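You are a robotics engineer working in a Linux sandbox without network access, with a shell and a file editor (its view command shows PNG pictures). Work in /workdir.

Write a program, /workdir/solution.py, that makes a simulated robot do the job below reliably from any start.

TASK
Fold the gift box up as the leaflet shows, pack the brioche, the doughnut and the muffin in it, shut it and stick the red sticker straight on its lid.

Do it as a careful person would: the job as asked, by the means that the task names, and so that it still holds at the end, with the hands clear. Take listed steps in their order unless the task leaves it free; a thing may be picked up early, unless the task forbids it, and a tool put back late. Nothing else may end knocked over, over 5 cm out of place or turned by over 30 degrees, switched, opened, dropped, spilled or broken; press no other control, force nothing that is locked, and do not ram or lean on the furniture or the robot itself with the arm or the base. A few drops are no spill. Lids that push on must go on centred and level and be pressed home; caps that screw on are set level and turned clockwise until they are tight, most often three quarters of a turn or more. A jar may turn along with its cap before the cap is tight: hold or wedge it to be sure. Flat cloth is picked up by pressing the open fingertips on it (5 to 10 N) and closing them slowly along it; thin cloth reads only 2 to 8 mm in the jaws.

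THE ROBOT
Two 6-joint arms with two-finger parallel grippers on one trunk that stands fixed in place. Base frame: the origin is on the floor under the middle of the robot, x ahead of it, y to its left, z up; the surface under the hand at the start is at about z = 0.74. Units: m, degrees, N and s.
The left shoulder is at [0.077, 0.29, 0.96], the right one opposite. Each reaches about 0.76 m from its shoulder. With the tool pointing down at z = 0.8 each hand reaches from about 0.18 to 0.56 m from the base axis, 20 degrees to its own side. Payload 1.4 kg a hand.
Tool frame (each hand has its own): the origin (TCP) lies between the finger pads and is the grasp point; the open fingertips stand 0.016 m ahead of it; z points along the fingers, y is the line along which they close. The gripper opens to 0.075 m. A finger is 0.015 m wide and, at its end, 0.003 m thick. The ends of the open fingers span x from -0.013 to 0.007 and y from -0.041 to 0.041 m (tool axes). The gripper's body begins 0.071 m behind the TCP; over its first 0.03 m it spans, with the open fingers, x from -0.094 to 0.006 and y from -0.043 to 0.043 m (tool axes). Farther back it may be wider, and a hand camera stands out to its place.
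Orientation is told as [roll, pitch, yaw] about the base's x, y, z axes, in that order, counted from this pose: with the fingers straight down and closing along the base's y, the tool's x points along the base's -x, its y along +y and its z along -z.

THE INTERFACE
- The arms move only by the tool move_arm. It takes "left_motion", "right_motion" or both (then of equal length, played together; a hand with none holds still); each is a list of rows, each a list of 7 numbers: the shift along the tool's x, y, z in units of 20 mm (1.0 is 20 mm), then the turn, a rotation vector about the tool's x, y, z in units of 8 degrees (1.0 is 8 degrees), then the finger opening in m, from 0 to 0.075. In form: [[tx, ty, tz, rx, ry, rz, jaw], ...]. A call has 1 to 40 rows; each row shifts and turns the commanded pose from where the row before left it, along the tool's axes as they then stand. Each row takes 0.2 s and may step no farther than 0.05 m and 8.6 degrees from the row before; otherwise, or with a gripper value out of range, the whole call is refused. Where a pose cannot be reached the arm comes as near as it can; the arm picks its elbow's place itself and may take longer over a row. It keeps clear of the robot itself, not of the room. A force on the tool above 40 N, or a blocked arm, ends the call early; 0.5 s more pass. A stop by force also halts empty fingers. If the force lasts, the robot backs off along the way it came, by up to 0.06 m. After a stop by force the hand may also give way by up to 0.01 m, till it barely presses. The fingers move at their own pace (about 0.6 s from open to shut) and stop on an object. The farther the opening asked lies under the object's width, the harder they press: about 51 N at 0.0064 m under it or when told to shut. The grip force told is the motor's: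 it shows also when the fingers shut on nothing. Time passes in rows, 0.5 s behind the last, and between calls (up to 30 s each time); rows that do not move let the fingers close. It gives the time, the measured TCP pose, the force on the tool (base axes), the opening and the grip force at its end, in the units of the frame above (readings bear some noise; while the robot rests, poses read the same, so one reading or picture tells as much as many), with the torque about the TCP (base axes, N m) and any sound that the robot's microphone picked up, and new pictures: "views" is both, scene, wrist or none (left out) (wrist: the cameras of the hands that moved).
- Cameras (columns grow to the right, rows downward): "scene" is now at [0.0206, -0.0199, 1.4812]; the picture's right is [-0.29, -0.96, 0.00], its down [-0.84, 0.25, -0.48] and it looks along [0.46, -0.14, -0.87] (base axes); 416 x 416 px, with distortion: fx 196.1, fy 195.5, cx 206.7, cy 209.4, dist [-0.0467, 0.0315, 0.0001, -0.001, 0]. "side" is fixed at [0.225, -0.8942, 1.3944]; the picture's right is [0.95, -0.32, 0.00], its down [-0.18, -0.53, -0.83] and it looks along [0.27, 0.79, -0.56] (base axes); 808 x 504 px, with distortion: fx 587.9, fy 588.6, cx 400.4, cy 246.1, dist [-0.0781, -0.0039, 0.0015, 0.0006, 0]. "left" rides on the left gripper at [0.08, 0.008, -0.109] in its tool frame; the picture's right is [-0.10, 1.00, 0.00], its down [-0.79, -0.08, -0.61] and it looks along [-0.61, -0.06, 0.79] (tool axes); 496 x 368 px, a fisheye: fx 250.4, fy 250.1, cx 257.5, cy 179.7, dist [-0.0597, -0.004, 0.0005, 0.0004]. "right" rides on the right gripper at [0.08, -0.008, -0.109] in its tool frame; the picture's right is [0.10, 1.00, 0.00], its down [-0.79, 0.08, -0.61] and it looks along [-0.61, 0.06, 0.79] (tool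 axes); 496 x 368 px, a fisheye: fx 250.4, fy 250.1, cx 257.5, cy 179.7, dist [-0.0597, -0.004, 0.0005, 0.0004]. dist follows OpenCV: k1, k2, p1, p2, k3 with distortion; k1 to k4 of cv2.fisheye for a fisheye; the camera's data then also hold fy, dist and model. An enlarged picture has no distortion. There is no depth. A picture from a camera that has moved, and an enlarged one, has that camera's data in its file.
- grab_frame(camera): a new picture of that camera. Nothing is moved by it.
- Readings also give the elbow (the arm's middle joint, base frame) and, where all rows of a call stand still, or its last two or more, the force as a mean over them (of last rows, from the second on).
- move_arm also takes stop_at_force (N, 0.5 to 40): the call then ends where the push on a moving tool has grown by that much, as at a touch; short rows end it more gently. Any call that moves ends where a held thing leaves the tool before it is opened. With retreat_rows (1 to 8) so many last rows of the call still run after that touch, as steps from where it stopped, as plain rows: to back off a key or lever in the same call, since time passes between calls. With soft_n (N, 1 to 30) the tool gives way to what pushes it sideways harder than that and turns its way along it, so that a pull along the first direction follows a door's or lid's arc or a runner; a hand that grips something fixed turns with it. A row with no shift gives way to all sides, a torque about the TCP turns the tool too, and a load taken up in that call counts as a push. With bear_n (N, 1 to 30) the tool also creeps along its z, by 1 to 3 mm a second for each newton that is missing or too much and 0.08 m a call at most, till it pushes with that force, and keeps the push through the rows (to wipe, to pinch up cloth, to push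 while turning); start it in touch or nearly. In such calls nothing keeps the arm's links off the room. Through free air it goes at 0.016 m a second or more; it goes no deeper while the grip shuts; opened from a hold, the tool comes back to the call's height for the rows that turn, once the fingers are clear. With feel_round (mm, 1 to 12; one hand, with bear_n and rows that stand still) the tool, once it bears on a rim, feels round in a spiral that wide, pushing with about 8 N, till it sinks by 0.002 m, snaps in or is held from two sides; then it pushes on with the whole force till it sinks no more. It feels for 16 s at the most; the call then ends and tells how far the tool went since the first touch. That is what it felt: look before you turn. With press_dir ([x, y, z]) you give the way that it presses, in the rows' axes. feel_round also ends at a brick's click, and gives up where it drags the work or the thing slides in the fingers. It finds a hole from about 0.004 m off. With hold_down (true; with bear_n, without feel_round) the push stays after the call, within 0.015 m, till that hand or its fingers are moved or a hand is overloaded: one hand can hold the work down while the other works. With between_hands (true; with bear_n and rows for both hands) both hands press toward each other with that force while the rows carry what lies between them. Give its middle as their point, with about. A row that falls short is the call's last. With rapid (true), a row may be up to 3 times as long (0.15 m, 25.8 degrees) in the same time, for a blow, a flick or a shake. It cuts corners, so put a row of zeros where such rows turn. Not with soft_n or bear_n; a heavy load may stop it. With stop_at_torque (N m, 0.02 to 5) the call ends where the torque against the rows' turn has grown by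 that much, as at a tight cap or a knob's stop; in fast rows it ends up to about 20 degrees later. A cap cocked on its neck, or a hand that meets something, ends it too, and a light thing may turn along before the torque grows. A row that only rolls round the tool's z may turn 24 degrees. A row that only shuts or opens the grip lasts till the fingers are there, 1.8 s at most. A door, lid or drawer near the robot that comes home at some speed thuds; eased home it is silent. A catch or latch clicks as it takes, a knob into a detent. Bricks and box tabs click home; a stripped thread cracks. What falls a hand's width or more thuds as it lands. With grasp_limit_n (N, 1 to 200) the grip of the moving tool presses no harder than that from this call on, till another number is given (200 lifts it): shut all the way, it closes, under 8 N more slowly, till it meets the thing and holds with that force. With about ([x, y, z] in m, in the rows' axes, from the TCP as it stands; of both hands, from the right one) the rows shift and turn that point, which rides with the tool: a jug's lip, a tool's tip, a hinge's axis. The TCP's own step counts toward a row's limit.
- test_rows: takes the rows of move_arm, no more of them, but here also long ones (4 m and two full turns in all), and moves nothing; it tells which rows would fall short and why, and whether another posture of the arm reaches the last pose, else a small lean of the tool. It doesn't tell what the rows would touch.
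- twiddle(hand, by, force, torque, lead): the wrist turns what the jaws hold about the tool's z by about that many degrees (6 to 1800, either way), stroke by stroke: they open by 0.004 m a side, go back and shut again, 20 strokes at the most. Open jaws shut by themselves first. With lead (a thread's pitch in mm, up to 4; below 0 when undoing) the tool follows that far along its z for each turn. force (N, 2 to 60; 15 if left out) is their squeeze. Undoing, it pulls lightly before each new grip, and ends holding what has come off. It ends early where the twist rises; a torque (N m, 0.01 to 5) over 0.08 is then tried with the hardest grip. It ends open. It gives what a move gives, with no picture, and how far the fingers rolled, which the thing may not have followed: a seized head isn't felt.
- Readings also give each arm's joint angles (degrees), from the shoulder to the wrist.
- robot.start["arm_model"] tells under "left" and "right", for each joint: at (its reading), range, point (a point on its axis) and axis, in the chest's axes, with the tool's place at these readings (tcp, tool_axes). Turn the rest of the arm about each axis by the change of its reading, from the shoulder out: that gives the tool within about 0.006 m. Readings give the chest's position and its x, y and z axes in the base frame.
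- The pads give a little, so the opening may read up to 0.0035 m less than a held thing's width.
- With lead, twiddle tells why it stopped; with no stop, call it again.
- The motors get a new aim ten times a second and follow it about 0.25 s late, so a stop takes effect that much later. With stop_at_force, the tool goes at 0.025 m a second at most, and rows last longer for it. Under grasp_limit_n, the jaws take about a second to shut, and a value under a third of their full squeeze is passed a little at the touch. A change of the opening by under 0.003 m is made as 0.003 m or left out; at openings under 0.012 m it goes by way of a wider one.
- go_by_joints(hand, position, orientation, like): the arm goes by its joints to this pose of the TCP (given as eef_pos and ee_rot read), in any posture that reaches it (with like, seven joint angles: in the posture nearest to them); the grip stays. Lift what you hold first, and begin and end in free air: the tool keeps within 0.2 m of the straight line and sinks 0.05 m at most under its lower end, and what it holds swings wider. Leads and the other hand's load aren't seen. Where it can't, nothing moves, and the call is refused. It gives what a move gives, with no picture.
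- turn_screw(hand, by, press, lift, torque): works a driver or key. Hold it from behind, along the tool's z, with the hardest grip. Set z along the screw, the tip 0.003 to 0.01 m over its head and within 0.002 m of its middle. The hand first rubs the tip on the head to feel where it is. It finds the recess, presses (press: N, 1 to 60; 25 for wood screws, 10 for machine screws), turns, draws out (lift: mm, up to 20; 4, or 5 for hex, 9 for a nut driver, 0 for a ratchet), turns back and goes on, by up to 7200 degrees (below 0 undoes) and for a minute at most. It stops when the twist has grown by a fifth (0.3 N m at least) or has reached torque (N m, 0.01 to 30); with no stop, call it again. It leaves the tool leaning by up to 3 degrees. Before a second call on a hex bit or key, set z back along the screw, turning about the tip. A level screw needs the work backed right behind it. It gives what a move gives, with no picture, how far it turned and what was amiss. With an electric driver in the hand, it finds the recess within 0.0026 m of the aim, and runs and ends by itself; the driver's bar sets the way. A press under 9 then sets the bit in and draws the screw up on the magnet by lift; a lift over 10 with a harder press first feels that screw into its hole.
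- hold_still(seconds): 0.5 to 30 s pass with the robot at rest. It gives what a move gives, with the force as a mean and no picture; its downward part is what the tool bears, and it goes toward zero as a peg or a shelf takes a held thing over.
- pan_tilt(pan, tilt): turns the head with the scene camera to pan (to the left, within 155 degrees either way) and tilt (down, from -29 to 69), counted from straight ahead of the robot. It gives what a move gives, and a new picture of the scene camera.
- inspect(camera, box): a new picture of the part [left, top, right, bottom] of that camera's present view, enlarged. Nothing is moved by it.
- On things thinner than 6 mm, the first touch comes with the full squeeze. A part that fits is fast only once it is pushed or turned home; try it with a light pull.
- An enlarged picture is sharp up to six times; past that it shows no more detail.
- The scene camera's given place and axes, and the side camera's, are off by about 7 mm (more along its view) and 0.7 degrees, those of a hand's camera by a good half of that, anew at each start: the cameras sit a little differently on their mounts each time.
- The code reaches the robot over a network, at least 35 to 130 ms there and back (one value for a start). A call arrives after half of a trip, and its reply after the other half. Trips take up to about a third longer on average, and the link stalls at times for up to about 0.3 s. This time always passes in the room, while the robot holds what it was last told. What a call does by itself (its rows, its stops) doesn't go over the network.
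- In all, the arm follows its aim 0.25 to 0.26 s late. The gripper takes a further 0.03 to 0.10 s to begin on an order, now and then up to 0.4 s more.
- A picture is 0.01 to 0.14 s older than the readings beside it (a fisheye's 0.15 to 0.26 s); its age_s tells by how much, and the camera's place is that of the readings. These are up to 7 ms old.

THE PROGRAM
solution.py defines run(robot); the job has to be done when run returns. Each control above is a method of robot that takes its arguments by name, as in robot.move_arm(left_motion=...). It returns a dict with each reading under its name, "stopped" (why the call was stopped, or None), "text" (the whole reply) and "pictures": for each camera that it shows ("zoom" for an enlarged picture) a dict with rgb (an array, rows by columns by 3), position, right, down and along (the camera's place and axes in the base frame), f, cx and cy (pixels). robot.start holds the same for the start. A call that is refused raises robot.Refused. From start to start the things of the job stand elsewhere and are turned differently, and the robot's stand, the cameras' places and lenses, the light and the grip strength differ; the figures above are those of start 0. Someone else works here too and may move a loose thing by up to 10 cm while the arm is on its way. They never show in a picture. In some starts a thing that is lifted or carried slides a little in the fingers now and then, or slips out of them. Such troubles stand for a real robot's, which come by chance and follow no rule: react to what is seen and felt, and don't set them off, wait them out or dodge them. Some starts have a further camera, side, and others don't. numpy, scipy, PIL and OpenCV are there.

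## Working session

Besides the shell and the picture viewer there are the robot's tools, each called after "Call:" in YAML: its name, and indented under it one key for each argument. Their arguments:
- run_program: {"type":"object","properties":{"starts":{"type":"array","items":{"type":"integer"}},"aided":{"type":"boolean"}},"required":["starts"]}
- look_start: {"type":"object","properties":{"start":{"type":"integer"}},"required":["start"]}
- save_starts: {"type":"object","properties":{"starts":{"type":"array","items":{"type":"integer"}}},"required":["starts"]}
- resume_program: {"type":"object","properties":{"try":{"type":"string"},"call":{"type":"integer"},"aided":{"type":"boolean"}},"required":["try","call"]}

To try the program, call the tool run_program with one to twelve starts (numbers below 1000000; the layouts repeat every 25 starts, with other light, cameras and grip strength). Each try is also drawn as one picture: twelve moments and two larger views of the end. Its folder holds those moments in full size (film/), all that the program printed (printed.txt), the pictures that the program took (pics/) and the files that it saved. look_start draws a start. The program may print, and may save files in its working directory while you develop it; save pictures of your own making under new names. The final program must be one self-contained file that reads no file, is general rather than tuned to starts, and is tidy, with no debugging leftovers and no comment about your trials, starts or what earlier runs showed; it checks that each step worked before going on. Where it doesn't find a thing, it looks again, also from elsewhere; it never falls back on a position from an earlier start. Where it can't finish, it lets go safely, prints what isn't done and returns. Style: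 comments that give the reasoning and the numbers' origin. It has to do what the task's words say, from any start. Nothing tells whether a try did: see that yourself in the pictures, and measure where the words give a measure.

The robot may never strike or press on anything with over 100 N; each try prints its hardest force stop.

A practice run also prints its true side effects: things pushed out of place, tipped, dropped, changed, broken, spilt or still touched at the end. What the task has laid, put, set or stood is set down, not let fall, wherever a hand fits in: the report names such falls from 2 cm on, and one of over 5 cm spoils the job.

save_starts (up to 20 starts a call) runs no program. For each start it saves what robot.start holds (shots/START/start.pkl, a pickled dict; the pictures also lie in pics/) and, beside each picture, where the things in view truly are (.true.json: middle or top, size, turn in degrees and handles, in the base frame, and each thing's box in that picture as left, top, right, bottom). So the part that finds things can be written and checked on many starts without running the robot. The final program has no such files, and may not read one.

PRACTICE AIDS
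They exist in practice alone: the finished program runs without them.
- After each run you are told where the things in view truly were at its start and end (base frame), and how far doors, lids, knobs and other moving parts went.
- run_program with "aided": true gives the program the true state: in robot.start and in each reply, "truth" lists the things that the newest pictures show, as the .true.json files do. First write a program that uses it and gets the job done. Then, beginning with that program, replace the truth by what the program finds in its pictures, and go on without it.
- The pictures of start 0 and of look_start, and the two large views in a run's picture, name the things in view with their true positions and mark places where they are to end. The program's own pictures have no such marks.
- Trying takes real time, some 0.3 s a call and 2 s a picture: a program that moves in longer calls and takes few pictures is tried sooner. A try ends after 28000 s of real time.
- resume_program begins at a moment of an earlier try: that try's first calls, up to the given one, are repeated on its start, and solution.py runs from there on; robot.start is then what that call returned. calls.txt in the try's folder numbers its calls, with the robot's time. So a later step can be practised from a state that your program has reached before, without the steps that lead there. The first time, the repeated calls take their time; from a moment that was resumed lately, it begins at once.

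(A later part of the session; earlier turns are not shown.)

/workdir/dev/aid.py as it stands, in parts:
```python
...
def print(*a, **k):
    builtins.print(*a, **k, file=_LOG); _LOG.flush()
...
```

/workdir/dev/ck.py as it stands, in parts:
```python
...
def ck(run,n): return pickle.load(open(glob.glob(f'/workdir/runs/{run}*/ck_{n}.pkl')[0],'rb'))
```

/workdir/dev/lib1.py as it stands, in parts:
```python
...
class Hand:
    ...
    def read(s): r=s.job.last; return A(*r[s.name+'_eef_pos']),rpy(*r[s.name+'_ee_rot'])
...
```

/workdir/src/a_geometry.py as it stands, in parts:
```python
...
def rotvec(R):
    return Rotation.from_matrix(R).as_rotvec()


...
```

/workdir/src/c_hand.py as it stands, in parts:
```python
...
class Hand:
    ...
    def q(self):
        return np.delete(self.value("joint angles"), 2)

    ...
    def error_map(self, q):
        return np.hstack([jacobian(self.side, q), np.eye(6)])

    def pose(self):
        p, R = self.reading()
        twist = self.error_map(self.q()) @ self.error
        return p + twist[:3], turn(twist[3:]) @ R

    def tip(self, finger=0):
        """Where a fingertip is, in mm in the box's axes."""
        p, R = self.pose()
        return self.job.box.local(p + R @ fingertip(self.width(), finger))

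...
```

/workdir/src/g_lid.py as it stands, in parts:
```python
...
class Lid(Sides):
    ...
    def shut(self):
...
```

Call:
run_program:
  starts: [18,4,10,14,16,21]
  aided: true

```text
start 18: the program ran to its end; ended at 930 s after 601 calls; force stops 1, the hardest at 40 N; side effects: none; picture: runs/062_start18/film.png
truly, at the start (base frame, m): gift box middle [0.347, -0.084, 0.741], turned -59.0 degrees; brioche middle [0.295, 0.195, 0.757]; gift box inside top [0.35, -0.082, 0.742], turned -59.0 degrees; doughnut middle [0.386, 0.196, 0.758]; muffin middle [0.475, 0.192, 0.758]; red sticker middle [0.473, -0.453, 0.815], turned -110.0 degrees; gift box left back ear middle [0.343, 0.073, 0.741], turned to 0.0 degrees (shut 90.0, open 0.0); gift box left inner wall middle [0.241, 0.09, 0.741], turned to 0.0 degrees (shut 90.0, open 0.0); gift box left wall top middle [0.256, 0.065, 0.741], turned to 0.0 degrees (shut 90.0, open 0.0); cocoa bun packet middle [0.355, -0.74, 0.819], turned -90.0 degrees; gift box left outer wall middle [0.272, 0.039, 0.741], turned to 0.0 degrees (shut 90.0, open 0.0); gift box left lid wing middle [0.417, 0.108, 0.741], turned to 0.0 degrees (shut 90.0, open 0.0); label feeder middle [0.518, -0.469, 0.777], turned -110.0 degrees; sugared bun packet middle [0.445, -0.74, 0.819], turned -85.0 degrees; gift box left front ear middle [0.209, -0.009, 0.741], turned to -0.0 degrees (shut 90.0, open 0.0); gift box back wall middle [0.415, -0.043, 0.741], turned to -0.0 degrees (shut 90.0, open 0.0)
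truly, at the end (base frame, m): gift box middle [0.329, -0.058, 0.741], turned -105.0 degrees; brioche middle [0.302, -0.13, 0.759]; gift box inside top [0.333, -0.059, 0.742], turned -105.0 degrees; doughnut middle [0.333, -0.078, 0.76]; muffin middle [0.341, -0.022, 0.76]; red sticker middle [0.473, -0.453, 0.815], turned -110.0 degrees; gift box right lid wing middle [0.328, -0.167, 0.848], turned to 95.1 degrees (shut 90.0, open 0.0); gift box right wall top middle [0.299, -0.168, 0.797], turned to 86.7 degrees (shut 90.0, open 0.0); label feeder middle [0.518, -0.469, 0.777], turned -110.0 degrees; gift box right outer wall middle [0.298, -0.17, 0.769], turned to 89.5 degrees (shut 90.0, open 0.0); gift box right back ear middle [0.327, -0.175, 0.767], turned to 89.5 degrees (shut 90.0, open 0.0); gift box right inner wall middle [0.3, -0.165, 0.77], turned to 92.5 degrees (shut 90.0, open 0.0); gift box right front ear middle [0.271, -0.16, 0.768], turned to 89.5 degrees (shut 90.0, open 0.0); gift box tuck flap middle [0.372, -0.07, 0.924], turned to 1.5 degrees (shut 90.0, open 0.0); cocoa bun packet middle [0.355, -0.74, 0.819], turned -90.0 degrees; gift box lid middle [0.376, -0.071, 0.848], turned to 1.6 degrees (shut 90.0, open 0.0)
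truly, parts that move: gift box left back ear turns from 90 (shut) to 0 (open) degrees: 0 at the start, -2.2 to 171.9 on the way, 89.5 at the end; gift box left inner wall turns from 90 (shut) to 0 (open) degrees: 0 at the start, -0.1 to 106.4 on the way, 92.3 at the end; gift box left wall top turns from 90 (shut) to 0 (open) degrees: 0 at the start, -0.1 to 103.6 on the way, 87.9 at the end; gift box left outer wall turns from 90 (shut) to 0 (open) degrees: 0 at the start, -1.4 to 90.5 on the way, 89.5 at the end; gift box left lid wing turns from 90 (shut) to 0 (open) degrees: 0 at the start, -0.8 to 172 on the way, 95.6 at the end; gift box left front ear turns from 90 (shut) to 0 (open) degrees: -0 at the start, -3.1 to 161.2 on the way, 89.5 at the end; gift box back wall turns from 90 (shut) to 0 (open) degrees: -0 at the start, -0 to 142.2 on the way, 91 at the end; gift box right front ear turns from 90 (shut) to 0 (open) degrees: -0 at the start, -0 to 162.1 on the way, 89.5 at the end

start 4: the program ran to its end; ended at 675 s after 456 calls; force stops 0; side effects: none; picture: runs/062_start4/film.png
truly, at the start (base frame, m): gift box middle [0.366, -0.069, 0.741], turned -77.0 degrees; brioche middle [0.295, 0.195, 0.757]; gift box inside top [0.37, -0.068, 0.742], turned -77.0 degrees; doughnut middle [0.386, 0.196, 0.758]; muffin middle [0.475, 0.192, 0.758]; red sticker middle [0.267, -0.427, 0.815], turned -104.0 degrees; label feeder middle [0.314, -0.438, 0.777], turned -104.0 degrees; gift box left inner wall middle [0.321, 0.13, 0.741], turned to 0.0 degrees (shut 90.0, open 0.0); gift box left wall top middle [0.328, 0.101, 0.741], turned to 0.0 degrees (shut 90.0, open 0.0); gift box left outer wall middle [0.335, 0.072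, 0.741], turned to 0.0 degrees (shut 90.0, open 0.0); gift box left front ear middle [0.26, 0.047, 0.741], turned to -0.0 degrees (shut 90.0, open 0.0); gift box left back ear middle [0.413, 0.081, 0.741], turned to 0.0 degrees (shut 90.0, open 0.0); gift box left lid wing middle [0.494, 0.092, 0.741], turned to 0.0 degrees (shut 90.0, open 0.0); gift box right inner wall middle [0.411, -0.268, 0.741], turned to 0.0 degrees (shut 90.0, open 0.0); gift box right front ear middle [0.32, -0.219, 0.741], turned to -0.0 degrees (shut 90.0, open 0.0); cocoa bun packet middle [0.355, -0.74, 0.819], turned -90.0 degrees
truly, at the end (base frame, m): gift box middle [0.409, -0.112, 0.741], turned -89.0 degrees; brioche middle [0.295, 0.195, 0.757]; gift box inside top [0.413, -0.112, 0.742], turned -89.0 degrees; doughnut middle [0.386, 0.196, 0.758]; muffin middle [0.475, 0.192, 0.758]; red sticker middle [0.267, -0.427, 0.815], turned -104.0 degrees; label feeder middle [0.314, -0.438, 0.777], turned -104.0 degrees; gift box right front ear middle [0.359, -0.249, 0.767], turned to -0.1 degrees (shut 90.0, open 0.0); gift box right inner wall middle [0.413, -0.316, 0.743], turned to 0.0 degrees (shut 90.0, open 0.0); gift box right lid wing middle [0.477, -0.239, 0.848], turned to 1.3 degrees (shut 90.0, open 0.0); gift box right wall top middle [0.413, -0.286, 0.742], turned to 1.2 degrees (shut 90.0, open 0.0); gift box right outer wall middle [0.412, -0.256, 0.741], turned to 0.7 degrees (shut 90.0, open 0.0); gift box right back ear middle [0.467, -0.247, 0.767], turned to 0.1 degrees (shut 90.0, open 0.0); gift box tuck flap middle [0.482, -0.11, 0.922], turned to 0.8 degrees (shut 90.0, open 0.0); gift box front wall middle [0.356, -0.113, 0.769], turned to 88.0 degrees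 (shut 90.0, open 0.0); gift box lid middle [0.474, -0.11, 0.847], turned to 0.9 degrees (shut 90.0, open 0.0)
truly, parts that move: gift box left inner wall turns from 90 (shut) to 0 (open) degrees: 0 at the start, -0.2 to 107.5 on the way, 104.2 at the end; gift box left wall top turns from 90 (shut) to 0 (open) degrees: 0 at the start, -0.3 to 89.5 on the way, 74.9 at the end; gift box left outer wall turns from 90 (shut) to 0 (open) degrees: 0 at the start, -1.6 to 90.6 on the way, 89.6 at the end; gift box left front ear turns from 90 (shut) to 0 (open) degrees: -0 at the start, -2.2 to 156.9 on the way, 89.5 at the end; gift box left back ear turns from 90 (shut) to 0 (open) degrees: 0 at the start, -1.6 to 156.5 on the way, 89.4 at the end; gift box left lid wing turns from 90 (shut) to 0 (open) degrees: 0 at the start, 0 to 2.3 on the way, 1.2 at the end; gift box right inner wall turns from 90 (shut) to 0 (open) degrees: 0 at the start, 0 to 0.1 on the way, 0 at the end; gift box right front ear turns from 90 (shut) to 0 (open) degrees: -0 at the start, -0.1 to -0 on the way, -0.1 at the end

start 10: the program ran to its end; ended at 822 s after 536 calls; force stops 0; side effects: none; picture: runs/062_start10/film.png
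truly, at the start (base frame, m): gift box middle [0.417, 0.034, 0.741], turned -82.0 degrees; brioche middle [0.345, 0.295, 0.757]; gift box inside top [0.421, 0.034, 0.742], turned -82.0 degrees; doughnut middle [0.436, 0.296, 0.758]; muffin middle [0.525, 0.292, 0.758]; red sticker middle [0.527, -0.259, 0.815], turned -93.0 degrees; gift box left inner wall middle [0.387, 0.236, 0.741], turned to 0.0 degrees (shut 90.0, open 0.0); gift box left wall top middle [0.391, 0.206, 0.741], turned to 0.0 degrees (shut 90.0, open 0.0); gift box left front ear middle [0.319, 0.157, 0.741], turned to -0.0 degrees (shut 90.0, open 0.0); gift box left outer wall middle [0.396, 0.176, 0.741], turned to 0.0 degrees (shut 90.0, open 0.0); gift box left back ear middle [0.474, 0.18, 0.741], turned to 0.0 degrees (shut 90.0, open 0.0); gift box front wall middle [0.338, 0.022, 0.741], turned to 0.0 degrees (shut 90.0, open 0.0); cocoa bun packet middle [0.405, -0.64, 0.819], turned -90.0 degrees; gift box left lid wing middle [0.557, 0.184, 0.741], turned to 0.0 degrees (shut 90.0, open 0.0); gift box back wall middle [0.496, 0.045, 0.741], turned to -0.0 degrees (shut 90.0, open 0.0); green label clip middle [0.31, -0.695, 0.777], turned -90.0 degrees
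truly, at the end (base frame, m): gift box middle [0.431, 0.028, 0.741], turned -93.0 degrees; brioche middle [0.433, -0.046, 0.759]; gift box inside top [0.435, 0.027, 0.742], turned -93.0 degrees; doughnut middle [0.429, 0.015, 0.76]; muffin middle [0.421, 0.075, 0.76]; red sticker middle [0.527, -0.259, 0.815], turned -93.0 degrees; cocoa bun packet middle [0.405, -0.64, 0.819], turned -90.0 degrees; green label clip middle [0.31, -0.695, 0.777], turned -90.0 degrees; sugared bun packet middle [0.495, -0.64, 0.819], turned -85.0 degrees; gift box left lid wing middle [0.491, 0.153, 0.849], turned to 0.9 degrees (shut 90.0, open 0.0); label feeder middle [0.575, -0.261, 0.777], turned -93.0 degrees; gift box left wall top middle [0.437, 0.141, 0.797], turned to 88.2 degrees (shut 90.0, open 0.0); gift box left front ear middle [0.408, 0.143, 0.768], turned to 89.5 degrees (shut 90.0, open 0.0); gift box right lid wing middle [0.477, -0.103, 0.849], turned to 1.3 degrees (shut 90.0, open 0.0); gift box left outer wall middle [0.437, 0.144, 0.769], turned to 89.6 degrees (shut 90.0, open 0.0); gift box left inner wall middle [0.437, 0.139, 0.77], turned to 92.2 degrees (shut 90.0, open 0.0)
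truly, parts that move: gift box left inner wall turns from 90 (shut) to 0 (open) degrees: 0 at the start, 0 to 105.3 on the way, 92.2 at the end; gift box left wall top turns from 90 (shut) to 0 (open) degrees: 0 at the start, 0 to 101.8 on the way, 88.2 at the end; gift box left front ear turns from 90 (shut) to 0 (open) degrees: -0 at the start, -0.6 to 160.6 on the way, 89.5 at the end; gift box left outer wall turns from 90 (shut) to 0 (open) degrees: 0 at the start, 0 to 90.5 on the way, 89.6 at the end; gift box left back ear turns from 90 (shut) to 0 (open) degrees: 0 at the start, 0 to 163.8 on the way, 89.5 at the end; gift box front wall turns from 90 (shut) to 0 (open) degrees: 0 at the start, 0 to 138 on the way, 89.3 at the end; gift box left lid wing turns from 90 (shut) to 0 (open) degrees: 0 at the start, 0 to 1 on the way, 0.9 at the end; gift box back wall turns from 90 (shut) to 0 (open) degrees: -0 at the start, -0 to 143 on the way, 89.6 at the end

start 14: the program ran to its end; ended at 545 s after 355 calls; force stops 0; side effects: none; picture: runs/062_start14/film.png
truly, at the start (base frame, m): gift box middle [0.403, 0.035, 0.741], turned -70.0 degrees; brioche middle [0.345, 0.345, 0.757]; gift box inside top [0.406, 0.036, 0.742], turned -70.0 degrees; doughnut middle [0.436, 0.346, 0.758]; muffin middle [0.525, 0.342, 0.758]; red sticker middle [0.524, -0.257, 0.815], turned -73.0 degrees; gift box left inner wall middle [0.333, 0.227, 0.741], turned to 0.0 degrees (shut 90.0, open 0.0); gift box left wall top middle [0.343, 0.199, 0.741], turned to 0.0 degrees (shut 90.0, open 0.0); cocoa bun packet middle [0.405, -0.59, 0.819], turned -90.0 degrees; gift box left outer wall middle [0.353, 0.17, 0.741], turned to 0.0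 degrees (shut 90.0, open 0.0); gift box left back ear middle [0.43, 0.19, 0.741], turned to 0.0 degrees (shut 90.0, open 0.0); gift box left front ear middle [0.282, 0.136, 0.741], turned to -0.0 degrees (shut 90.0, open 0.0); green label clip middle [0.31, -0.645, 0.777], turned -90.0 degrees; sugared bun packet middle [0.495, -0.59, 0.819], turned -85.0 degrees; gift box left lid wing middle [0.509, 0.21, 0.741], turned to 0.0 degrees (shut 90.0, open 0.0); gift box right front ear middle [0.376, -0.12, 0.741], turned to -0.0 degrees (shut 90.0, open 0.0)
truly, at the end (base frame, m): gift box middle [0.403, -0.068, 0.741], turned -106.0 degrees; brioche middle [0.345, 0.345, 0.757]; gift box inside top [0.407, -0.069, 0.742], turned -106.0 degrees; doughnut middle [0.436, 0.346, 0.758]; muffin middle [0.525, 0.342, 0.758]; red sticker middle [0.524, -0.257, 0.815], turned -73.0 degrees; cocoa bun packet middle [0.405, -0.59, 0.819], turned -90.0 degrees; gift box right lid wing middle [0.42, -0.207, 0.849], turned to 1.0 degrees (shut 90.0, open 0.0); green label clip middle [0.31, -0.645, 0.777], turned -90.0 degrees; gift box right wall top middle [0.371, -0.177, 0.797], turned to 86.8 degrees (shut 90.0, open 0.0); sugared bun packet middle [0.495, -0.59, 0.819], turned -85.0 degrees; gift box right outer wall middle [0.371, -0.18, 0.769], turned to 89.5 degrees (shut 90.0, open 0.0); gift box right front ear middle [0.342, -0.169, 0.768], turned to 89.4 degrees (shut 90.0, open 0.0); gift box right inner wall middle [0.372, -0.175, 0.77], turned to 92.5 degrees (shut 90.0, open 0.0); gift box right back ear middle [0.4, -0.186, 0.768], turned to 89.4 degrees (shut 90.0, open 0.0); red label clip middle [0.31, -0.721, 0.777], turned -90.0 degrees
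truly, parts that move: gift box left inner wall turns from 90 (shut) to 0 (open) degrees: 0 at the start, -0.2 to 0 on the way, -0.1 at the end; gift box left wall top turns from 90 (shut) to 0 (open) degrees: 0 at the start, -0.2 to 2.7 on the way, 1.1 at the end; gift box left outer wall turns from 90 (shut) to 0 (open) degrees: 0 at the start, -3.5 to 2.2 on the way, 0.1 at the end; gift box left back ear turns from 90 (shut) to 0 (open) degrees: 0 at the start, -2 to 165.4 on the way, 89.5 at the end; gift box left front ear turns from 90 (shut) to 0 (open) degrees: -0 at the start, -1.6 to 165.6 on the way, 94.8 at the end; gift box left lid wing turns from 90 (shut) to 0 (open) degrees: 0 at the start, 0 to 1.4 on the way, 1.2 at the end; gift box right front ear turns from 90 (shut) to 0 (open) degrees: -0 at the start, -1.3 to 163.9 on the way, 89.4 at the end; gift box right inner wall turns from 90 (shut) to 0 (open) degrees: 0 at the start, 0 to 107.2 on the way, 92.5 at the end

start 16: the program ran to its end; ended at 242 s after 154 calls; force stops 0; side effects: none; picture: runs/062_start16/film.png
truly, at the start (base frame, m): gift box middle [0.356, 0.003, 0.741], turned -102.0 degrees; brioche middle [0.345, 0.345, 0.757]; gift box inside top [0.36, 0.003, 0.742], turned -102.0 degrees; doughnut middle [0.436, 0.346, 0.758]; muffin middle [0.525, 0.342, 0.758]; red sticker middle [0.307, -0.347, 0.815], turned -66.0 degrees; label feeder middle [0.351, -0.328, 0.777], turned -66.0 degrees; cocoa bun packet middle [0.405, -0.59, 0.819], turned -90.0 degrees; gift box left inner wall middle [0.397, 0.203, 0.741], turned to 0.0 degrees (shut 90.0, open 0.0); gift box left wall top middle [0.391, 0.174, 0.741], turned to 0.0 degrees (shut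 90.0, open 0.0); gift box left front ear middle [0.307, 0.153, 0.741], turned to -0.0 degrees (shut 90.0, open 0.0); gift box left outer wall middle [0.385, 0.144, 0.741], turned to 0.0 degrees (shut 90.0, open 0.0); green label clip middle [0.31, -0.645, 0.777], turned -90.0 degrees; gift box right inner wall middle [0.314, -0.196, 0.741], turned to 0.0 degrees (shut 90.0, open 0.0); sugared bun packet middle [0.495, -0.59, 0.819], turned -85.0 degrees; gift box right wall top middle [0.32, -0.167, 0.741], turned to 0.0 degrees (shut 90.0, open 0.0)
truly, at the end (base frame, m): gift box middle [0.431, 0.03, 0.767], turned -126.0 degrees; brioche middle [0.345, 0.345, 0.757]; gift box inside top [0.434, 0.028, 0.765], turned -126.0 degrees; doughnut middle [0.436, 0.346, 0.758]; muffin middle [0.525, 0.342, 0.758]; red sticker middle [0.307, -0.347, 0.815], turned -66.0 degrees; label feeder middle [0.351, -0.328, 0.777], turned -66.0 degrees; cocoa bun packet middle [0.405, -0.59, 0.819], turned -90.0 degrees; green label clip middle [0.31, -0.645, 0.777], turned -90.0 degrees; sugared bun packet middle [0.495, -0.59, 0.819], turned -85.0 degrees; gift box left front ear middle [0.473, 0.168, 0.818], turned to 0.3 degrees (shut 90.0, open 0.0); red label clip middle [0.31, -0.721, 0.777], turned -90.0 degrees; gift box right inner wall middle [0.311, -0.135, 0.767], turned to -0.2 degrees (shut 90.0, open 0.0); golden bun packet middle [0.585, -0.59, 0.819], turned -87.0 degrees; gift box right wall top middle [0.329, -0.111, 0.767], turned to -0.3 degrees (shut 90.0, open 0.0); gift box left inner wall middle [0.55, 0.196, 0.767], turned to -0.1 degrees (shut 90.0, open 0.0)
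truly, parts that move: gift box left inner wall turns from 90 (shut) to 0 (open) degrees: 0 at the start, -0.1 to 0.1 on the way, -0.1 at the end; gift box left wall top turns from 90 (shut) to 0 (open) degrees: 0 at the start, -0.1 to 0 on the way, -0.1 at the end; gift box left front ear turns from 90 (shut) to 0 (open) degrees: -0 at the start, -0 to 0.7 on the way, 0.3 at the end; gift box left outer wall turns from 90 (shut) to 0 (open) degrees: 0 at the start, 0 to 2.7 on the way, 0.8 at the end; gift box right inner wall turns from 90 (shut) to 0 (open) degrees: 0 at the start, -0.2 to 0 on the way, -0.2 at the end; gift box right wall top turns from 90 (shut) to 0 (open) degrees: 0 at the start, -0.3 to 0 on the way, -0.3 at the end; gift box right outer wall turns from 90 (shut) to 0 (open) degrees: 0 at the start, 0 to 1 on the way, 0.5 at the end; gift box right back ear turns from 90 (shut) to 0 (open) degrees: 0 at the start, 0 to 1.1 on the way, 1 at the end

start 21: the program ran to its end; ended at 694 s after 474 calls; force stops 1, the hardest at 40 N; side effects: none; picture: runs/062_start21/film.png
truly, at the start (base frame, m): gift box middle [0.389, -0.005, 0.741], turned -88.0 degrees; brioche middle [0.395, 0.295, 0.757]; gift box inside top [0.393, -0.005, 0.742], turned -88.0 degrees; doughnut middle [0.486, 0.296, 0.758]; muffin middle [0.575, 0.292, 0.758]; red sticker middle [0.529, -0.349, 0.815], turned -90.0 degrees; gift box left front ear middle [0.306, 0.129, 0.741], turned to -0.0 degrees (shut 90.0, open 0.0); gift box left wall top middle [0.383, 0.169, 0.741], turned to 0.0 degrees (shut 90.0, open 0.0); gift box left inner wall middle [0.383, 0.199, 0.741], turned to 0.0 degrees (shut 90.0, open 0.0); gift box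 left outer wall middle [0.384, 0.139, 0.741], turned to 0.0 degrees (shut 90.0, open 0.0); gift box left back ear middle [0.463, 0.133, 0.741], turned to 0.0 degrees (shut 90.0, open 0.0); gift box front wall middle [0.309, -0.007, 0.741], turned to -0.0 degrees (shut 90.0, open 0.0); cocoa bun packet middle [0.455, -0.64, 0.819], turned -90.0 degrees; gift box right inner wall middle [0.394, -0.209, 0.741], turned to 0.0 degrees (shut 90.0, open 0.0); green label clip middle [0.36, -0.695, 0.777], turned -90.0 degrees; gift box back wall middle [0.469, -0.003, 0.741], turned to -0.0 degrees (shut 90.0, open 0.0)
truly, at the end (base frame, m): gift box middle [0.398, -0.124, 0.741], turned -101.0 degrees; brioche middle [0.385, -0.198, 0.759]; gift box inside top [0.402, -0.125, 0.742], turned -101.0 degrees; doughnut middle [0.402, -0.14, 0.76]; muffin middle [0.416, -0.079, 0.76]; red sticker middle [0.529, -0.349, 0.815], turned -90.0 degrees; gift box right lid wing middle [0.425, -0.26, 0.849], turned to 1.1 degrees (shut 90.0, open 0.0); gift box right wall top middle [0.377, -0.236, 0.797], turned to 86.3 degrees (shut 90.0, open 0.0); gift box right front ear middle [0.347, -0.23, 0.768], turned to 89.4 degrees (shut 90.0, open 0.0); gift box right outer wall middle [0.376, -0.238, 0.769], turned to 89.5 degrees (shut 90.0, open 0.0); gift box right inner wall middle [0.377, -0.233, 0.77], turned to 92.9 degrees (shut 90.0, open 0.0); gift box right back ear middle [0.405, -0.241, 0.767], turned to 89.5 degrees (shut 90.0, open 0.0); gift box tuck flap middle [0.45, -0.134, 0.924], turned to -1.3 degrees (shut 90.0, open 0.0); cocoa bun packet middle [0.455, -0.64, 0.819], turned -90.0 degrees; green label clip middle [0.36, -0.695, 0.777], turned -90.0 degrees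; gift box lid middle [0.449, -0.134, 0.848], turned to -0.7 degrees (shut 90.0, open 0.0)
truly, parts that move: gift box left front ear turns from 90 (shut) to 0 (open) degrees: -0 at the start, -0.6 to 161.8 on the way, 89.5 at the end; gift box left wall top turns from 90 (shut) to 0 (open) degrees: 0 at the start, -0.1 to 103.5 on the way, 88.4 at the end; gift box left inner wall turns from 90 (shut) to 0 (open) degrees: 0 at the start, -0.1 to 108.1 on the way, 91.9 at the end; gift box left outer wall turns from 90 (shut) to 0 (open) degrees: 0 at the start, -2 to 90.5 on the way, 89.5 at the end; gift box left back ear turns from 90 (shut) to 0 (open) degrees: 0 at the start, -2.6 to 168.7 on the way, 89.5 at the end; gift box front wall turns from 90 (shut) to 0 (open) degrees: -0 at the start, -0 to 137.8 on the way, 89.2 at the end; gift box right inner wall turns from 90 (shut) to 0 (open) degrees: 0 at the start, 0 to 109.7 on the way, 92.9 at the end; gift box back wall turns from 90 (shut) to 0 (open) degrees: -0 at the start, -0.1 to 142.6 on the way, 90.3 at the end
```

```bash
cd /workdir && cat > dev/lg.sh <<'E'
#!/bin/bash
# lg.sh run start [n]: step starts + n lines before each trouble
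f=/workdir/runs/$1_start$2/log.txt; n=${3:-3}
echo "--- $2: $(grep STEP $f | awk '{printf "%s@%s ", $7, $3}') $(grep END $f | cut -c1-150)"
grep -B$n -A1 -E '^(Trying|CRASH|Not done)' $f | grep -v STEP | cut -c1-${4:-210}
E
chmod +x dev/lg.sh; for s in 18 4 10 14 16 21; do dev/lg.sh 062 $s 2; done
```

```text
--- 18: 0@0s 1@24s 1@115s 2@234s 2@300s 3@404s 4@665s 5@781s 6@859s 6@893s 6@930s  == END #601 930s real 1564s front=89 back=91 feL=90 beL=90 innerL=92 outerL=90 topL=88 wingL=96 feR=90 beR=90 innerR=92 outerR=90 topR=87 wingR=95
#69 96s shut err[1 4 -2] w=66.8 F[0 0 24] box[-2 0 1] 0 t0 front=3
#70   !! ['stopped in row 6 (left hand): the force on the tool passed its limit at 40 N (the readings are from after the stop); the commanded pose is now the measured one']
Trying to raise the front wall: an arm stopped: stopped in row 6 (left hand): the force on the tool passed its limit at 40 N (the readings are from after the stop); the commanded pose is now the measured one.
   at send:997 < move:971 < move:773 < lift_front:1510 < raise_front:1527 front=5
--
#170   survey share 0.93 sd [0.4 0.5 2.3] moved [5 -6 0] off[1 -7] 0.7 
#170 257s station [ 335. -106.] -15 cost 0.1 free 0.1  
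Trying to raise the back wall: the left hand does not have the card.
   at check_grip:1345 < pinch:1340 < grasp_front:1537 < bend_back:1555 < raise_back:1630 front=40
--
#554 866s carried [330. -60.] -15 err[2 -1 -1] w=1.2 F[0 0 1] box[5 -2 4] 0 t2 front=89 back=91 feL=90 beL=90 innerL=92 outerL=90 topL=88 wingL=96 feR=89 beR=90 innerR=92 outerR=90 topR=87 wingR=95
#561   look right share 0.67 d [-2 0 -1] [1 0 0] sd [2.3 1.2 2.3] lid=14(-0)
Trying to shut the lid: the right hand cannot reach.
   at joints_for:732 < rows_to:764 < move:960 < move:773 < bend_tuck:1916 < shut:1974 front=89 back=91 lid=7 feL=90 beL=90 innerL=92 outerL=90 topL=88 wingL=96 feR=90 beR=90 innerR=92 outerR=90 topR=87 wingR=95
--
#581 903s holding err[1 -2 0] w=1.2 F[0 0 0] box[-1 0 2] -1 t2 front=89 back=91 feL=90 beL=90 innerL=92 outerL=90 topL=88 wingL=96 feR=90 beR=90 innerR=92 outerR=90 topR=87 wingR=95
#588   look right share 0.73 d [-1 1 -2] [0 0 0] sd [2.4 1.3 2.3] lid=9(0)
Trying to shut the lid: the right hand cannot reach.
   at joints_for:732 < rows_to:764 < move:960 < move:773 < bend_tuck:1916 < shut:1974 front=89 back=91 lid=5 tuck=4 feL=90 beL=90 innerL=92 outerL=90 topL=88 wingL=96 feR=90 beR=90 innerR=92 outerR=90 topR=87 w
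--- 4: 0@0s 1@22s 1@250s 2@346s 3@463s 3@646s 3@675s  == END #456 675s real 1128s front=88 back=82 feL=90 beL=89 innerL=104 outerL=90 topL=75
#178 234s shut err[25 -1 -2] w=0.0 F[1 2 20] box[-5 0 1] -0 t0 
#179 236s rolled err[20 2 -13] w=0.0 F[2 -1 16] box[-5 0 1] -0 t0 
Trying to raise the front wall: the front wall stays down.
   at raise_front:1529 
--
#414 626s pushed err[-12 -3 -4] w=6.0 F[0 -2 23] box[6 -9 1] -2 t0 front=87 back=83 feL=89 beL=89 innerL=100 outerL=90 topL=80
#417 630s rest err[-5 7 -9] w=26.0 F[0 0 0] box[6 -8 1] -2 t0 front=87 back=83 feL=89 beL=89 innerL=104 outerL=90 topL=75
Trying to build the side walls: the left side does not click home.
   at build_side:1781 < build_sides:1791 front=87 back=83 feL=89 beL=89 innerL=104 outerL=90 topL=75
--
#445   survey share 0.61 sd [0.5 0.4 2.8] moved [4 -3 -1] off[-3 -11] 0.1 back=81(82)
#446   survey share 0.59 sd [0.5 0.4 2.7] moved [5 -3 -1] off[-2 -11] 0.1 back=81(82)
Trying to build the side walls: the head camera does not find the box.
   at survey:1144 < clamp:1756 < build_side:1769 < build_sides:1791 front=88 back=82 feL=90 beL=89 innerL=104 outerL=90 topL=75
--- 10: 0@0s 1@22s 2@248s 3@388s 4@671s 5@775s 5@799s 5@822s  == END #536 822s real 1327s front=89 back=90 feL=90 beL=90 innerL=92 outerL=90 topL=88 feR=90 beR=90 innerR=92 outerR=90 topR=87
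#501 775s station [420.   23.4] -2 cost 0.0 free 0.0  
Trying to bend the lid's wings: the right hand does not have the card.
   at check_grip:1345 < pinch:1340 < hold:1356 < move_box:1384 < bend_wings:1902 front=89 back=90 feL=90 beL=90 innerL=92 outerL=90 topL=88 feR=90 beR=90 innerR=92 outerR=90 topR=87
#519 799s station [420.   23.3] -2 cost 0.0 free 0.0  
Trying to bend the lid's wings: the right hand does not have the card.
   at check_grip:1345 < pinch:1340 < hold:1356 < move_box:1384 < bend_wings:1902 front=89 back=90 feL=90 beL=90 innerL=92 outerL=90 topL=88 feR=90 beR=90 innerR=92 outerR=90 topR=87
--- 14: 0@0s 1@20s 2@119s 3@240s 3@477s 3@545s  == END #355 545s real 980s front=88 back=88 feL=95 beL=90 feR=89 beR=89 innerR=92 outerR=90 topR=87
#291 458s front_ear_left err[-1 -1 -2] w=0.0 F[1 -1 -1] box[0 0 3] 0 t2 front=89 back=88 feL=152 beL=90 feR=89 beR=89 innerR=92 outerR=90 topR=87
#294   look left share 0.88 d [0 1 -1] [0 0 0] sd [1.1 0.6 1.7] back=91(88) feL=40(93)
Trying to build the side walls: the left ears do not stay in.
   at build_side:1766 < build_sides:1791 front=89 back=88 feL=93 beL=90 feR=89 beR=89 innerR=92 outerR=90 topR=87
--
#340 526s front_ear_left err[-1 -1 -2] w=0.0 F[1 1 -1] box[0 0 3] -0 t2 front=88 back=88 feL=154 beL=90 feR=89 beR=89 innerR=92 outerR=90 topR=87
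#343   look left share 0.84 d [-2 2 -4] [0 0 0] sd [1.  0.6 1.7] back=91(88) feL=41(95)
Trying to build the side walls: the left ears do not stay in.
   at build_side:1766 < build_sides:1791 front=88 back=88 feL=95 beL=90 feR=89 beR=89 innerR=92 outerR=90 topR=87
--- 16: 0@0s 1@20s 2@129s 2@232s 2@242s  == END #154 242s real 314s front=58 back=30
#129 215s held err[-1 -3 -5] w=1.2 F[-3 -5 12] box[167 -13 18] -0 t20 front=128 back=23 lid=-3
#131 218s open err[-2 -6 -4] w=59.7 F[0 0 0] box[81 -16 27] 2 t29 front=58 back=30
Trying to raise the back wall: the right hand does not have the card.
   at check_grip:1345 < pinch:1340 < bend_back:1593 < raise_back:1630 front=58 back=30
--
#145   survey share 0.40 sd [0.5 0.4 2.2] moved [-9 -17 0] off[-68 50] -0.3 base=-79(-29) back=90(1) front=32(58)
#146   survey share 0.40 sd [0.5 0.5 2.2] moved [-9 -16 0] off[-68 50] -0.3 base=-79(-29) back=90(1) front=33(58)
Trying to raise the back wall: the head camera does not find the box.
   at survey:1144 < raise_back:1619 front=58 back=30
--- 21: 0@0s 1@20s 2@150s 3@273s 4@518s 5@623s 5@686s 5@694s  == END #474 694s real 1228s front=89 back=90 feL=90 beL=90 innerL=92 outerL=90 topL=88 wingL=96 feR=89 beR=90 innerR=93 outerR=90 topR=86
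#452   survey share 0.51 sd [0.5 0.4 2.9] moved [0 0 0] off[8 1] 0.4 
#453   survey share 0.37 sd [0.7 0.6 3.9] moved [39 -10 0] off[47 -9] 0.1 
Trying to bend the lid's wings: the head camera does not find the box.
   at survey:1144 < bend_wings:1903 front=89 back=90 feL=90 beL=90 innerL=92 outerL=90 topL=88 wingL=96 feR=89 beR=90 innerR=93 outerR=90 topR=86
--
#465   survey share 0.47 sd [0.5 0.4 2.4] moved [-1 0 -1] off[7 0] 0.6 wingL=86(96) wingR=-8(1)
#466   survey share 0.30 sd [0.6 0.4 2.9] moved [37 -8 2] off[46 -9] -0.0 wingL=93(96) wingR=37(1)
Trying to bend the lid's wings: the head camera does not find the box.
   at survey:1144 < bend_wings:1897 front=89 back=90 feL=90 beL=90 innerL=92 outerL=90 topL=88 wingL=96 feR=89 beR=90 innerR=93 outerR=90 topR=86
```

```bash
cd /workdir && for s in 4 10 18; do echo "--- $s"; sed -n '/STEP 1/,/STEP 2/p' runs/062_start$s/log.txt | cut -c1-110 | grep -v rolled | head -${n:-34}; done
```

```text
--- 4
== #21 22s real 21s STEP 1 raise the front wall try 0
#22   survey share 0.94 sd [0.4 0.2 1.4] moved [0 0 0] off[-2 -11] -0.8 front=0(0)
#22 22s station [ 366. -100.] 15 cost 4.5 free 0.2  
#22 22s spots [[-1.0, 205.0], [-1.0, -203.0]] 18  
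#34 41s slid err[-3 -1 2] w=0.0 F[0 2 4] box[2 2 1] 0 t0 
#36 42s station [367.4 -98.5] 15 cost 0.4 free 0.3  
#46 62s shut err[-3 0 -2] w=58.0 F[0 0 25] box[-1 0 1] 0 t0 
#58 77s shut err[-2 -1 -1] w=60.2 F[1 2 24] box[-1 0 1] 0 t0 
#70 93s shut err[-2 -1 -1] w=64.2 F[1 1 26] box[0 0 1] 0 t0 
#82 108s shut err[0 2 -2] w=56.4 F[1 3 26] box[-1 0 1] 0 t0 
#94 124s shut err[-1 1 -1] w=56.4 F[1 1 23] box[-2 1 1] 0 t0 
#106 140s shut err[-1 1 -2] w=55.0 F[1 2 24] box[-1 -1 1] 0 t0 
#118 156s shut err[3 1 -2] w=54.4 F[0 2 24] box[-2 1 1] 0 t0 
#130 171s shut err[6 -2 -2] w=44.0 F[0 3 25] box[-2 1 1] 0 t0 
#142 186s shut err[12 1 -1] w=23.6 F[1 2 21] box[-4 0 1] 0 t0 
#154 202s shut err[19 -1 -1] w=0.0 F[0 3 22] box[-5 0 1] 1 t0 
#166 218s shut err[20 -2 -2] w=0.0 F[1 3 21] box[-5 0 1] 1 t0 
#178 234s shut err[25 -1 -2] w=0.0 F[1 2 20] box[-5 0 1] -0 t0 
Trying to raise the front wall: the front wall stays down.
   at raise_front:1529 
== #191 250s real 297s STEP 1 raise the front wall try 1
#192 250s station [ 330. -100.] 22 cost 4.9 free 4.6  
#192 250s spots [[164.0, 130.0], [-1.0, -203.0]] 18  
#204 268s slid err[2 2 1] w=0.0 F[1 -3 7] box[-1 -3 1] -0 t0 
#206 269s station [ 328.8 -100.9] 23 cost 0.0 free 0.0  
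#214 286s shut err[1 4 -3] w=69.2 F[0 0 24] box[-1 -1 1] 0 t0 
#217   survey share 0.68 sd [0.6 0.6 2.1] moved [-2 -1 0] off[-3 -11] 0.0 front=5(6)
#225 302s shut err[0 4 -4] w=66.6 F[-1 -1 24] box[-1 0 1] -0 t0 front=6
#236 320s shut err[-2 5 1] w=58.4 F[0 1 25] box[1 0 1] 0 t0 front=23
#247 338s shut err[1 2 1] w=67.6 F[-1 0 25] box[-1 0 1] 0 t0 front=30
== #251 346s real 425s STEP 2 raise the back wall try 0
--- 10
== #21 22s real 20s STEP 1 raise the front wall try 0
#22   survey share 0.98 sd [0.4 0.3 1.6] moved [0 0 0] off[-11 -5] 1.2 front=1(0)
#22 22s station [366. -40.] 75 cost 8.3 free 4.8  
#31 36s taken muffin -15 err[0 0 0] w=32.6 F[0 0 0] box[0 0 1] -1 t0 | muffin inhand[-1 -3 -3] onbox[141 238 1
#39 45s put err[0 0 -2] w=32.6 F[3 -1 1] box[0 0 1] -1 t0 | muffin inhand[-1 -5 -2] onbox[289 292 17] tNone 
#52 65s taken doughnut 0 err[0 2 -1] w=32.6 F[0 0 1] box[0 0 1] -1 t0 | doughn inhand[-1 0 -2] onbox[56 254 18
#56 70s put err[-1 0 0] w=32.6 F[-1 -1 0] box[0 0 1] -1 t0 | doughn inhand[-1 -2 -2] onbox[184 309 19] tNone 
#69 88s taken brioche -30 err[1 1 0] w=33.7 F[1 0 0] box[0 0 1] -1 t0 | brioch inhand[2 -1 -3] onbox[-34 269 1
#76 95s put err[1 -1 1] w=33.7 F[-1 0 0] box[0 0 1] -1 t0 | brioch inhand[2 0 -4] onbox[86 324 18] tNone 
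#80 100s spots [[164.0, 129.0], [-1.0, -146.0]] 17  
#91 120s slid err[0 -3 2] w=0.0 F[3 -3 6] box[14 -5 1] -7 t0 
#93 121s station [383.3   8.3] 54 cost 0.0 free 0.0  
#103 142s shut err[2 3 -3] w=67.0 F[-2 0 23] box[0 0 1] -1 t0 
#106   survey share 0.52 sd [0.6 0.3 3.1] moved [0 0 0] off[-11 -5] 0.7 front=-0(0)
#115 166s shut err[1 3 -3] w=68.0 F[-1 0 23] box[-3 0 1] -1 t0 
#118   survey share 0.53 sd [0.6 0.3 3.1] moved [-1 -2 0] off[-10 -5] 0.7 front=4(6)
#129 191s shut err[2 1 -5] w=68.3 F[-1 0 22] box[0 0 1] -1 t0 front=5
#133   survey share 0.56 sd [0.5 0.3 2.9] moved [-1 -1 0] off[-11 -5] 0.7 front=26(24)
#135   survey share 0.87 sd [0.4 0.2 1.2] moved [1 2 0] off[-9 -2] 0.5 front=14(24)
#142 217s shut err[2 5 -2] w=62.9 F[0 2 25] box[0 0 1] -1 t0 front=24
#146   survey share 0.65 sd [0.5 0.3 2.8] moved [-1 0 0] off[-12 -6] 0.4 front=37(34)
#152 235s shut err[5 2 -2] w=54.1 F[1 1 25] box[-1 0 1] -0 t0 front=52
#156   survey share 0.61 sd [0.6 0.4 4.2] moved [5 11 0] off[-16 -8] -0.7 front=75(70)
#158   survey share 0.83 sd [0.4 0.3 1.6] moved [7 13 1] off[-13 -5] 0.6 front=75(70)
== #158 248s real 297s STEP 2 raise the back wall try 0
--- 18
== #21 24s real 21s STEP 1 raise the front wall try 0
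#22   survey share 0.98 sd [0.3 0.2 1.4] moved [0 0 0] off[0 -7] 0.5 front=1(0)
#22 24s station [ 330. -120.] 30 cost 5.7 free 4.4  
#22 24s spots [[165.0, 130.0], [-1.0, -203.0]] 18  
#35 46s slid err[6 -8 0] w=0.0 F[-2 3 5] box[9 -4 1] 0 t0 
#37 48s station [ 330. -120.] 30 cost 5.2 free 4.9  
#37 48s spots [[165.0, 130.0], [-1.0, -203.0]] 18  
#50 63s slid err[-5 4 0] w=0.0 F[4 0 9] box[-1 2 1] 0 t0 
#52 65s station [ 325.7 -118.7] 30 cost 4.0 free 4.0  
#60 82s shut err[1 3 -3] w=66.8 F[-1 0 25] box[-2 0 1] -0 t0 
#69 96s shut err[1 4 -2] w=66.8 F[0 0 24] box[-2 0 1] 0 t0 front=3
#70   !! ['stopped in row 6 (left hand): the force on the tool passed its limit at 40 N (the readings are from
Trying to raise the front wall: an arm stopped: stopped in row 6 (left hand): the force on the tool passed its
   at send:997 < move:971 < move:773 < lift_front:1510 < raise_front:1527 front=5
== #80 115s real 121s STEP 1 raise the front wall try 1
#81 115s station [ 330. -120.] 30 cost 5.9 free 5.0  
#81 115s spots [[165.0, 130.0], [-1.0, -203.0]] 18  
#93 132s slid err[11 -3 0] w=0.0 F[-1 1 4] box[7 -5 1] 0 t0 front=5
#95 133s station [ 339.3 -120.7] 30 cost 4.9 free 4.9  
#104 152s shut err[2 2 -3] w=67.0 F[-1 0 22] box[-1 0 1] 0 t0 front=4
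#116 170s shut err[1 1 -6] w=64.0 F[-1 0 21] box[0 0 1] -1 t0 front=8
#126 185s shut err[2 2 -5] w=67.2 F[0 1 22] box[0 0 1] -1 t0 front=11
#137 205s shut err[2 3 0] w=68.0 F[0 0 25] box[-1 0 1] -0 t0 front=22
#150 226s shut err[20 2 0] w=20.2 F[2 0 25] box[-1 0 1] -0 t0 front=84
#154   survey share 0.67 sd [0.5 0.4 1.7] moved [5 5 0] off[-1 -7] 0.1 front=71(71)
== #154 234s real 270s STEP 2 raise the back wall try 0
```

```bash
cd /workdir && cat dev/ck.py dev/rec.py && cat > dev/t1.py <<'E'
exec(open('/workdir/dev/ck.py').read())
import re
for run in ('062_start4','062_start10','062_start18','062_start14','062_start21','062_start16'):
  print(run)
  for l in open(f'/workdir/runs/{run}/log.txt'):
    if 'STEP 2' in l: break
    m=re.match(r'#(\d+) \d+s shut.*w=([\d.]+)',l)
    if m and 'front=' not in l:
        J=ck(run,int(m[1])); h=max(J.hands.values(),key=lambda h:np.linalg.norm(h.goal.wrench)); B=J.box.R
        tw=h.error_map(h.q())@h.error; p,R=h.pose()
        print(' ',m[1],h.name,m[2],'est err',B.T@tw[:3]*1000,B.T@np.degrees(tw[3:]),'off goal',B.T@np.degrees(rotvec(R@h.goal.R.T)),'tips',h.tip(-h.side),h.tip(h.side),h.calibrated)
E
python3 dev/t1.py
```

```text
import sys,pickle,glob
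sys.path.insert(0,'/workdir')
exec(''.join(open(f).read() for f in sorted(glob.glob('/workdir/src/[a-z]_*.py'))))
np.set_printoptions(precision=1,suppress=True,linewidth=200)
def ck(run,n): return pickle.load(open(glob.glob(f'/workdir/runs/{run}*/ck_{n}.pkl')[0],'rb'))
exec(open('/workdir/dev/ck.py').read())
def recs(pat):
    for d in sorted(glob.glob(f'/workdir/runs/{pat}*')):
        try: f=open(d+'/recs.pkl','rb')
        except FileNotFoundError: continue
        while True:
            try: r=pickle.load(f)
            except EOFError: break
            r['data']['rgb']=cv2.imdecode(np.frombuffer(r['data']['png'],np.uint8),1)
            v=View(r['data']); v.p,v.R=r['p'],r['R']; r['view']=v; r['run']=d.split('/')[-1]; r['box']=Box(*r['box']); yield r
def draw(view,box,balls,col=(0,255,0),im=None,scale=2):
    im=cv2.resize(view.rgb,None,fx=scale,fy=scale) if im is None else im
    e=Edges(view,box,balls,0.002)
    for p in (view.project(e.points)+.5)*scale-.5: cv2.circle(im,(int(p[0]),int(p[1])),1,col,-1)
    return im
def sheet(ims,cols,path='/workdir/dev/m.png',w=None):
    w=w or ims[0].shape[1]; ims=[cv2.resize(i,(w,int(i.shape[0]*w/i.shape[1])),interpolation=cv2.INTER_AREA) for i in ims]; h=max(i.shape[0] for i in ims)
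    ims=[np.pad(i,((0,h-i.shape[0]),(0,0),(0,0))) for i in ims]+[np.zeros((h,w,3),np.uint8)]*(-len(ims)%cols)
    cv2.imwrite(path,np.vstack([np.hstack(ims[k:k+cols]) for k in range(0,len(ims),cols)])[...,::-1])
062_start4Traceback (most recent call last):
  File "/workdir/dev/t1.py", line 9, in <module>
    J=ck(run,int(m[1])); h=max(J.hands.values(),key=lambda h:np.linalg.norm(h.goal.wrench)); B=J.box.R
                               ^^^^^^^
AttributeError: 'tuple' object has no attribute 'hands'
```

```bash
cd /workdir && cat >> dev/ck.py <<'E'
def job(run,n):
    def unpack(v):
        if isinstance(v,tuple) and len(v)==2 and isinstance(v[0],str) and v[0][0]=='@':
            o=object.__new__(globals()[v[0][1:]]); o.__dict__.update(v[1]); return o
        return v
    d,hands=ck(run,n); J=object.__new__(Job); J.__dict__.update({k:unpack(v) for k,v in d.items()}); J.hands={}; J.note=lambda *a:print('   ',a[0])
    for s,h in hands.items():
        H=object.__new__(Hand); H.__dict__.update({k:unpack(v) for k,v in h.items()}); H.job=J; J.hands[s]=H
    return J
E
sed -i 's/J=ck(run/J=job(run/' dev/t1.py; python3 dev/t1.py
```

```text
062_start4
  46 right 58.0 est err [-11.  -32.   -1.9] [-2.5  4.  -5.7] off goal [0.6 1.  0.1] tips [-107.8  -33.8    0. ] [-49.8 -33.7  -1. ] True
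  58 right 60.2 est err [-11.3 -32.3  -1.3] [-2.7  3.7 -5.6] off goal [0.2 0.8 0.2] tips [-108.   -34.6    0.4] [-47.8 -34.4  -0.4] True
  70 right 64.2 est err [-10.9 -31.8  -1.1] [-2.6  3.7 -5.7] off goal [ 0.1  0.7 -0.3] tips [-109.8  -34.6    0.5] [-45.6 -35.   -0.3] True
  82 right 56.4 est err [-10.9 -30.9  -1.8] [-2.5  3.7 -5.5] off goal [0.4 0.7 0.6] tips [-104.1  -32.4   -0.2] [-47.7 -31.8  -0.9] True
  94 right 56.4 est err [-10.9 -31.6  -1.6] [-2.7  3.8 -5.6] off goal [ 0.7  0.9 -0. ] tips [-105.3  -32.8    0.5] [-48.9 -32.8  -0.4] True
  106 right 55.0 est err [-10.8 -31.4  -2. ] [-2.7  3.8 -5.5] off goal [0.4 0.8 0.3] tips [-104.1  -32.6    0.1] [-49.1 -32.2  -0.7] True
  118 right 54.4 est err [-10.8 -31.9  -1.9] [-2.6  3.7 -5.7] off goal [ 0.6  0.7 -0.1] tips [-100.5  -33.2   -0. ] [-46.1 -33.3  -0.7] True
  130 right 44.0 est err [-11.9 -32.4  -1.8] [-2.6  3.9 -5.6] off goal [0.6 1.  0.2] tips [-92.3 -35.8   0.2] [-48.4 -35.7  -0.6] True
  142 right 23.6 est err [-11.2 -30.7  -1.8] [-2.5  3.8 -5.5] off goal [1.4 1.  0.5] tips [-75.3 -33.1   0.2] [-51.7 -32.9  -0.2] True
  154 right 0.0 est err [-10.7 -31.7  -2.1] [-2.5  3.8 -5.6] off goal [1.6 1.2 0.3] tips [-56.9 -34.9   0.3] [-56.9 -34.9   0.3] True
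  166 right 0.0 est err [-11.2 -31.7  -3. ] [-2.7  3.9 -5.6] off goal [2.  1.6 0. ] tips [-55.7 -35.7  -0.5] [-55.7 -35.7  -0.5] True
  178 right 0.0 est err [-11.  -32.   -2.4] [-2.8  3.8 -5.7] off goal [2.2 1.5 0.2] tips [-51.6 -34.6  -0.1] [-51.6 -34.6  -0.1] True
  214 left 69.2 est err [-4.8 -5.3 -1.7] [ 0.2 -0.6  3.9] off goal [ 0.5 -1.   0.1] tips [-108.7   37.7   -2.5] [-39.5  37.8  -1.3] True
062_start10
  103 left 67.0 est err [-6.1  3.5  0.4] [ 1.2 -2.2  0.8] off goal [ 0.3 -1.1 -0.4] tips [-107.3   37.8   -2.5] [-40.3  37.3  -1.3] True
  115 left 68.0 est err [-4.3  3.8  0.4] [ 1.3 -2.2  1. ] off goal [-0.  -1.3 -0.1] tips [-107.9   36.6   -2.4] [-39.9  36.6  -0.9] True
062_start18
  60 left 66.8 est err [-2.5 -6.8 -3.3] [-0.7 -0.3  1.8] off goal [ 0.2 -1.  -0. ] tips [-107.7   36.9   -1.8] [-40.9  36.9  -0.6] True
062_start14
  44 left 67.8 est err [-1.5 -0.   0.1] [-1.  -4.1 -6.8] off goal [ 0.2 -1.5 -0.4] tips [-107.3   37.1   -1.2] [-39.5  36.6   0.5] True
062_start21
  56 left 65.9 est err [19.7  1.5 -5.4] [ 2.7 -1.1 -0.2] off goal [ 0.7 -1.5  0. ] tips [-109.1   37.6   -4.9] [-43.3  37.7  -3.3] True
062_start16
  42 right 67.1 est err [-12.6   1.4  -2. ] [ 1.  -0.8 -1.6] off goal [-0.8 -0.6  0.2] tips [-110.4  -36.6    0.3] [-43.3 -36.3   1. ] True
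```

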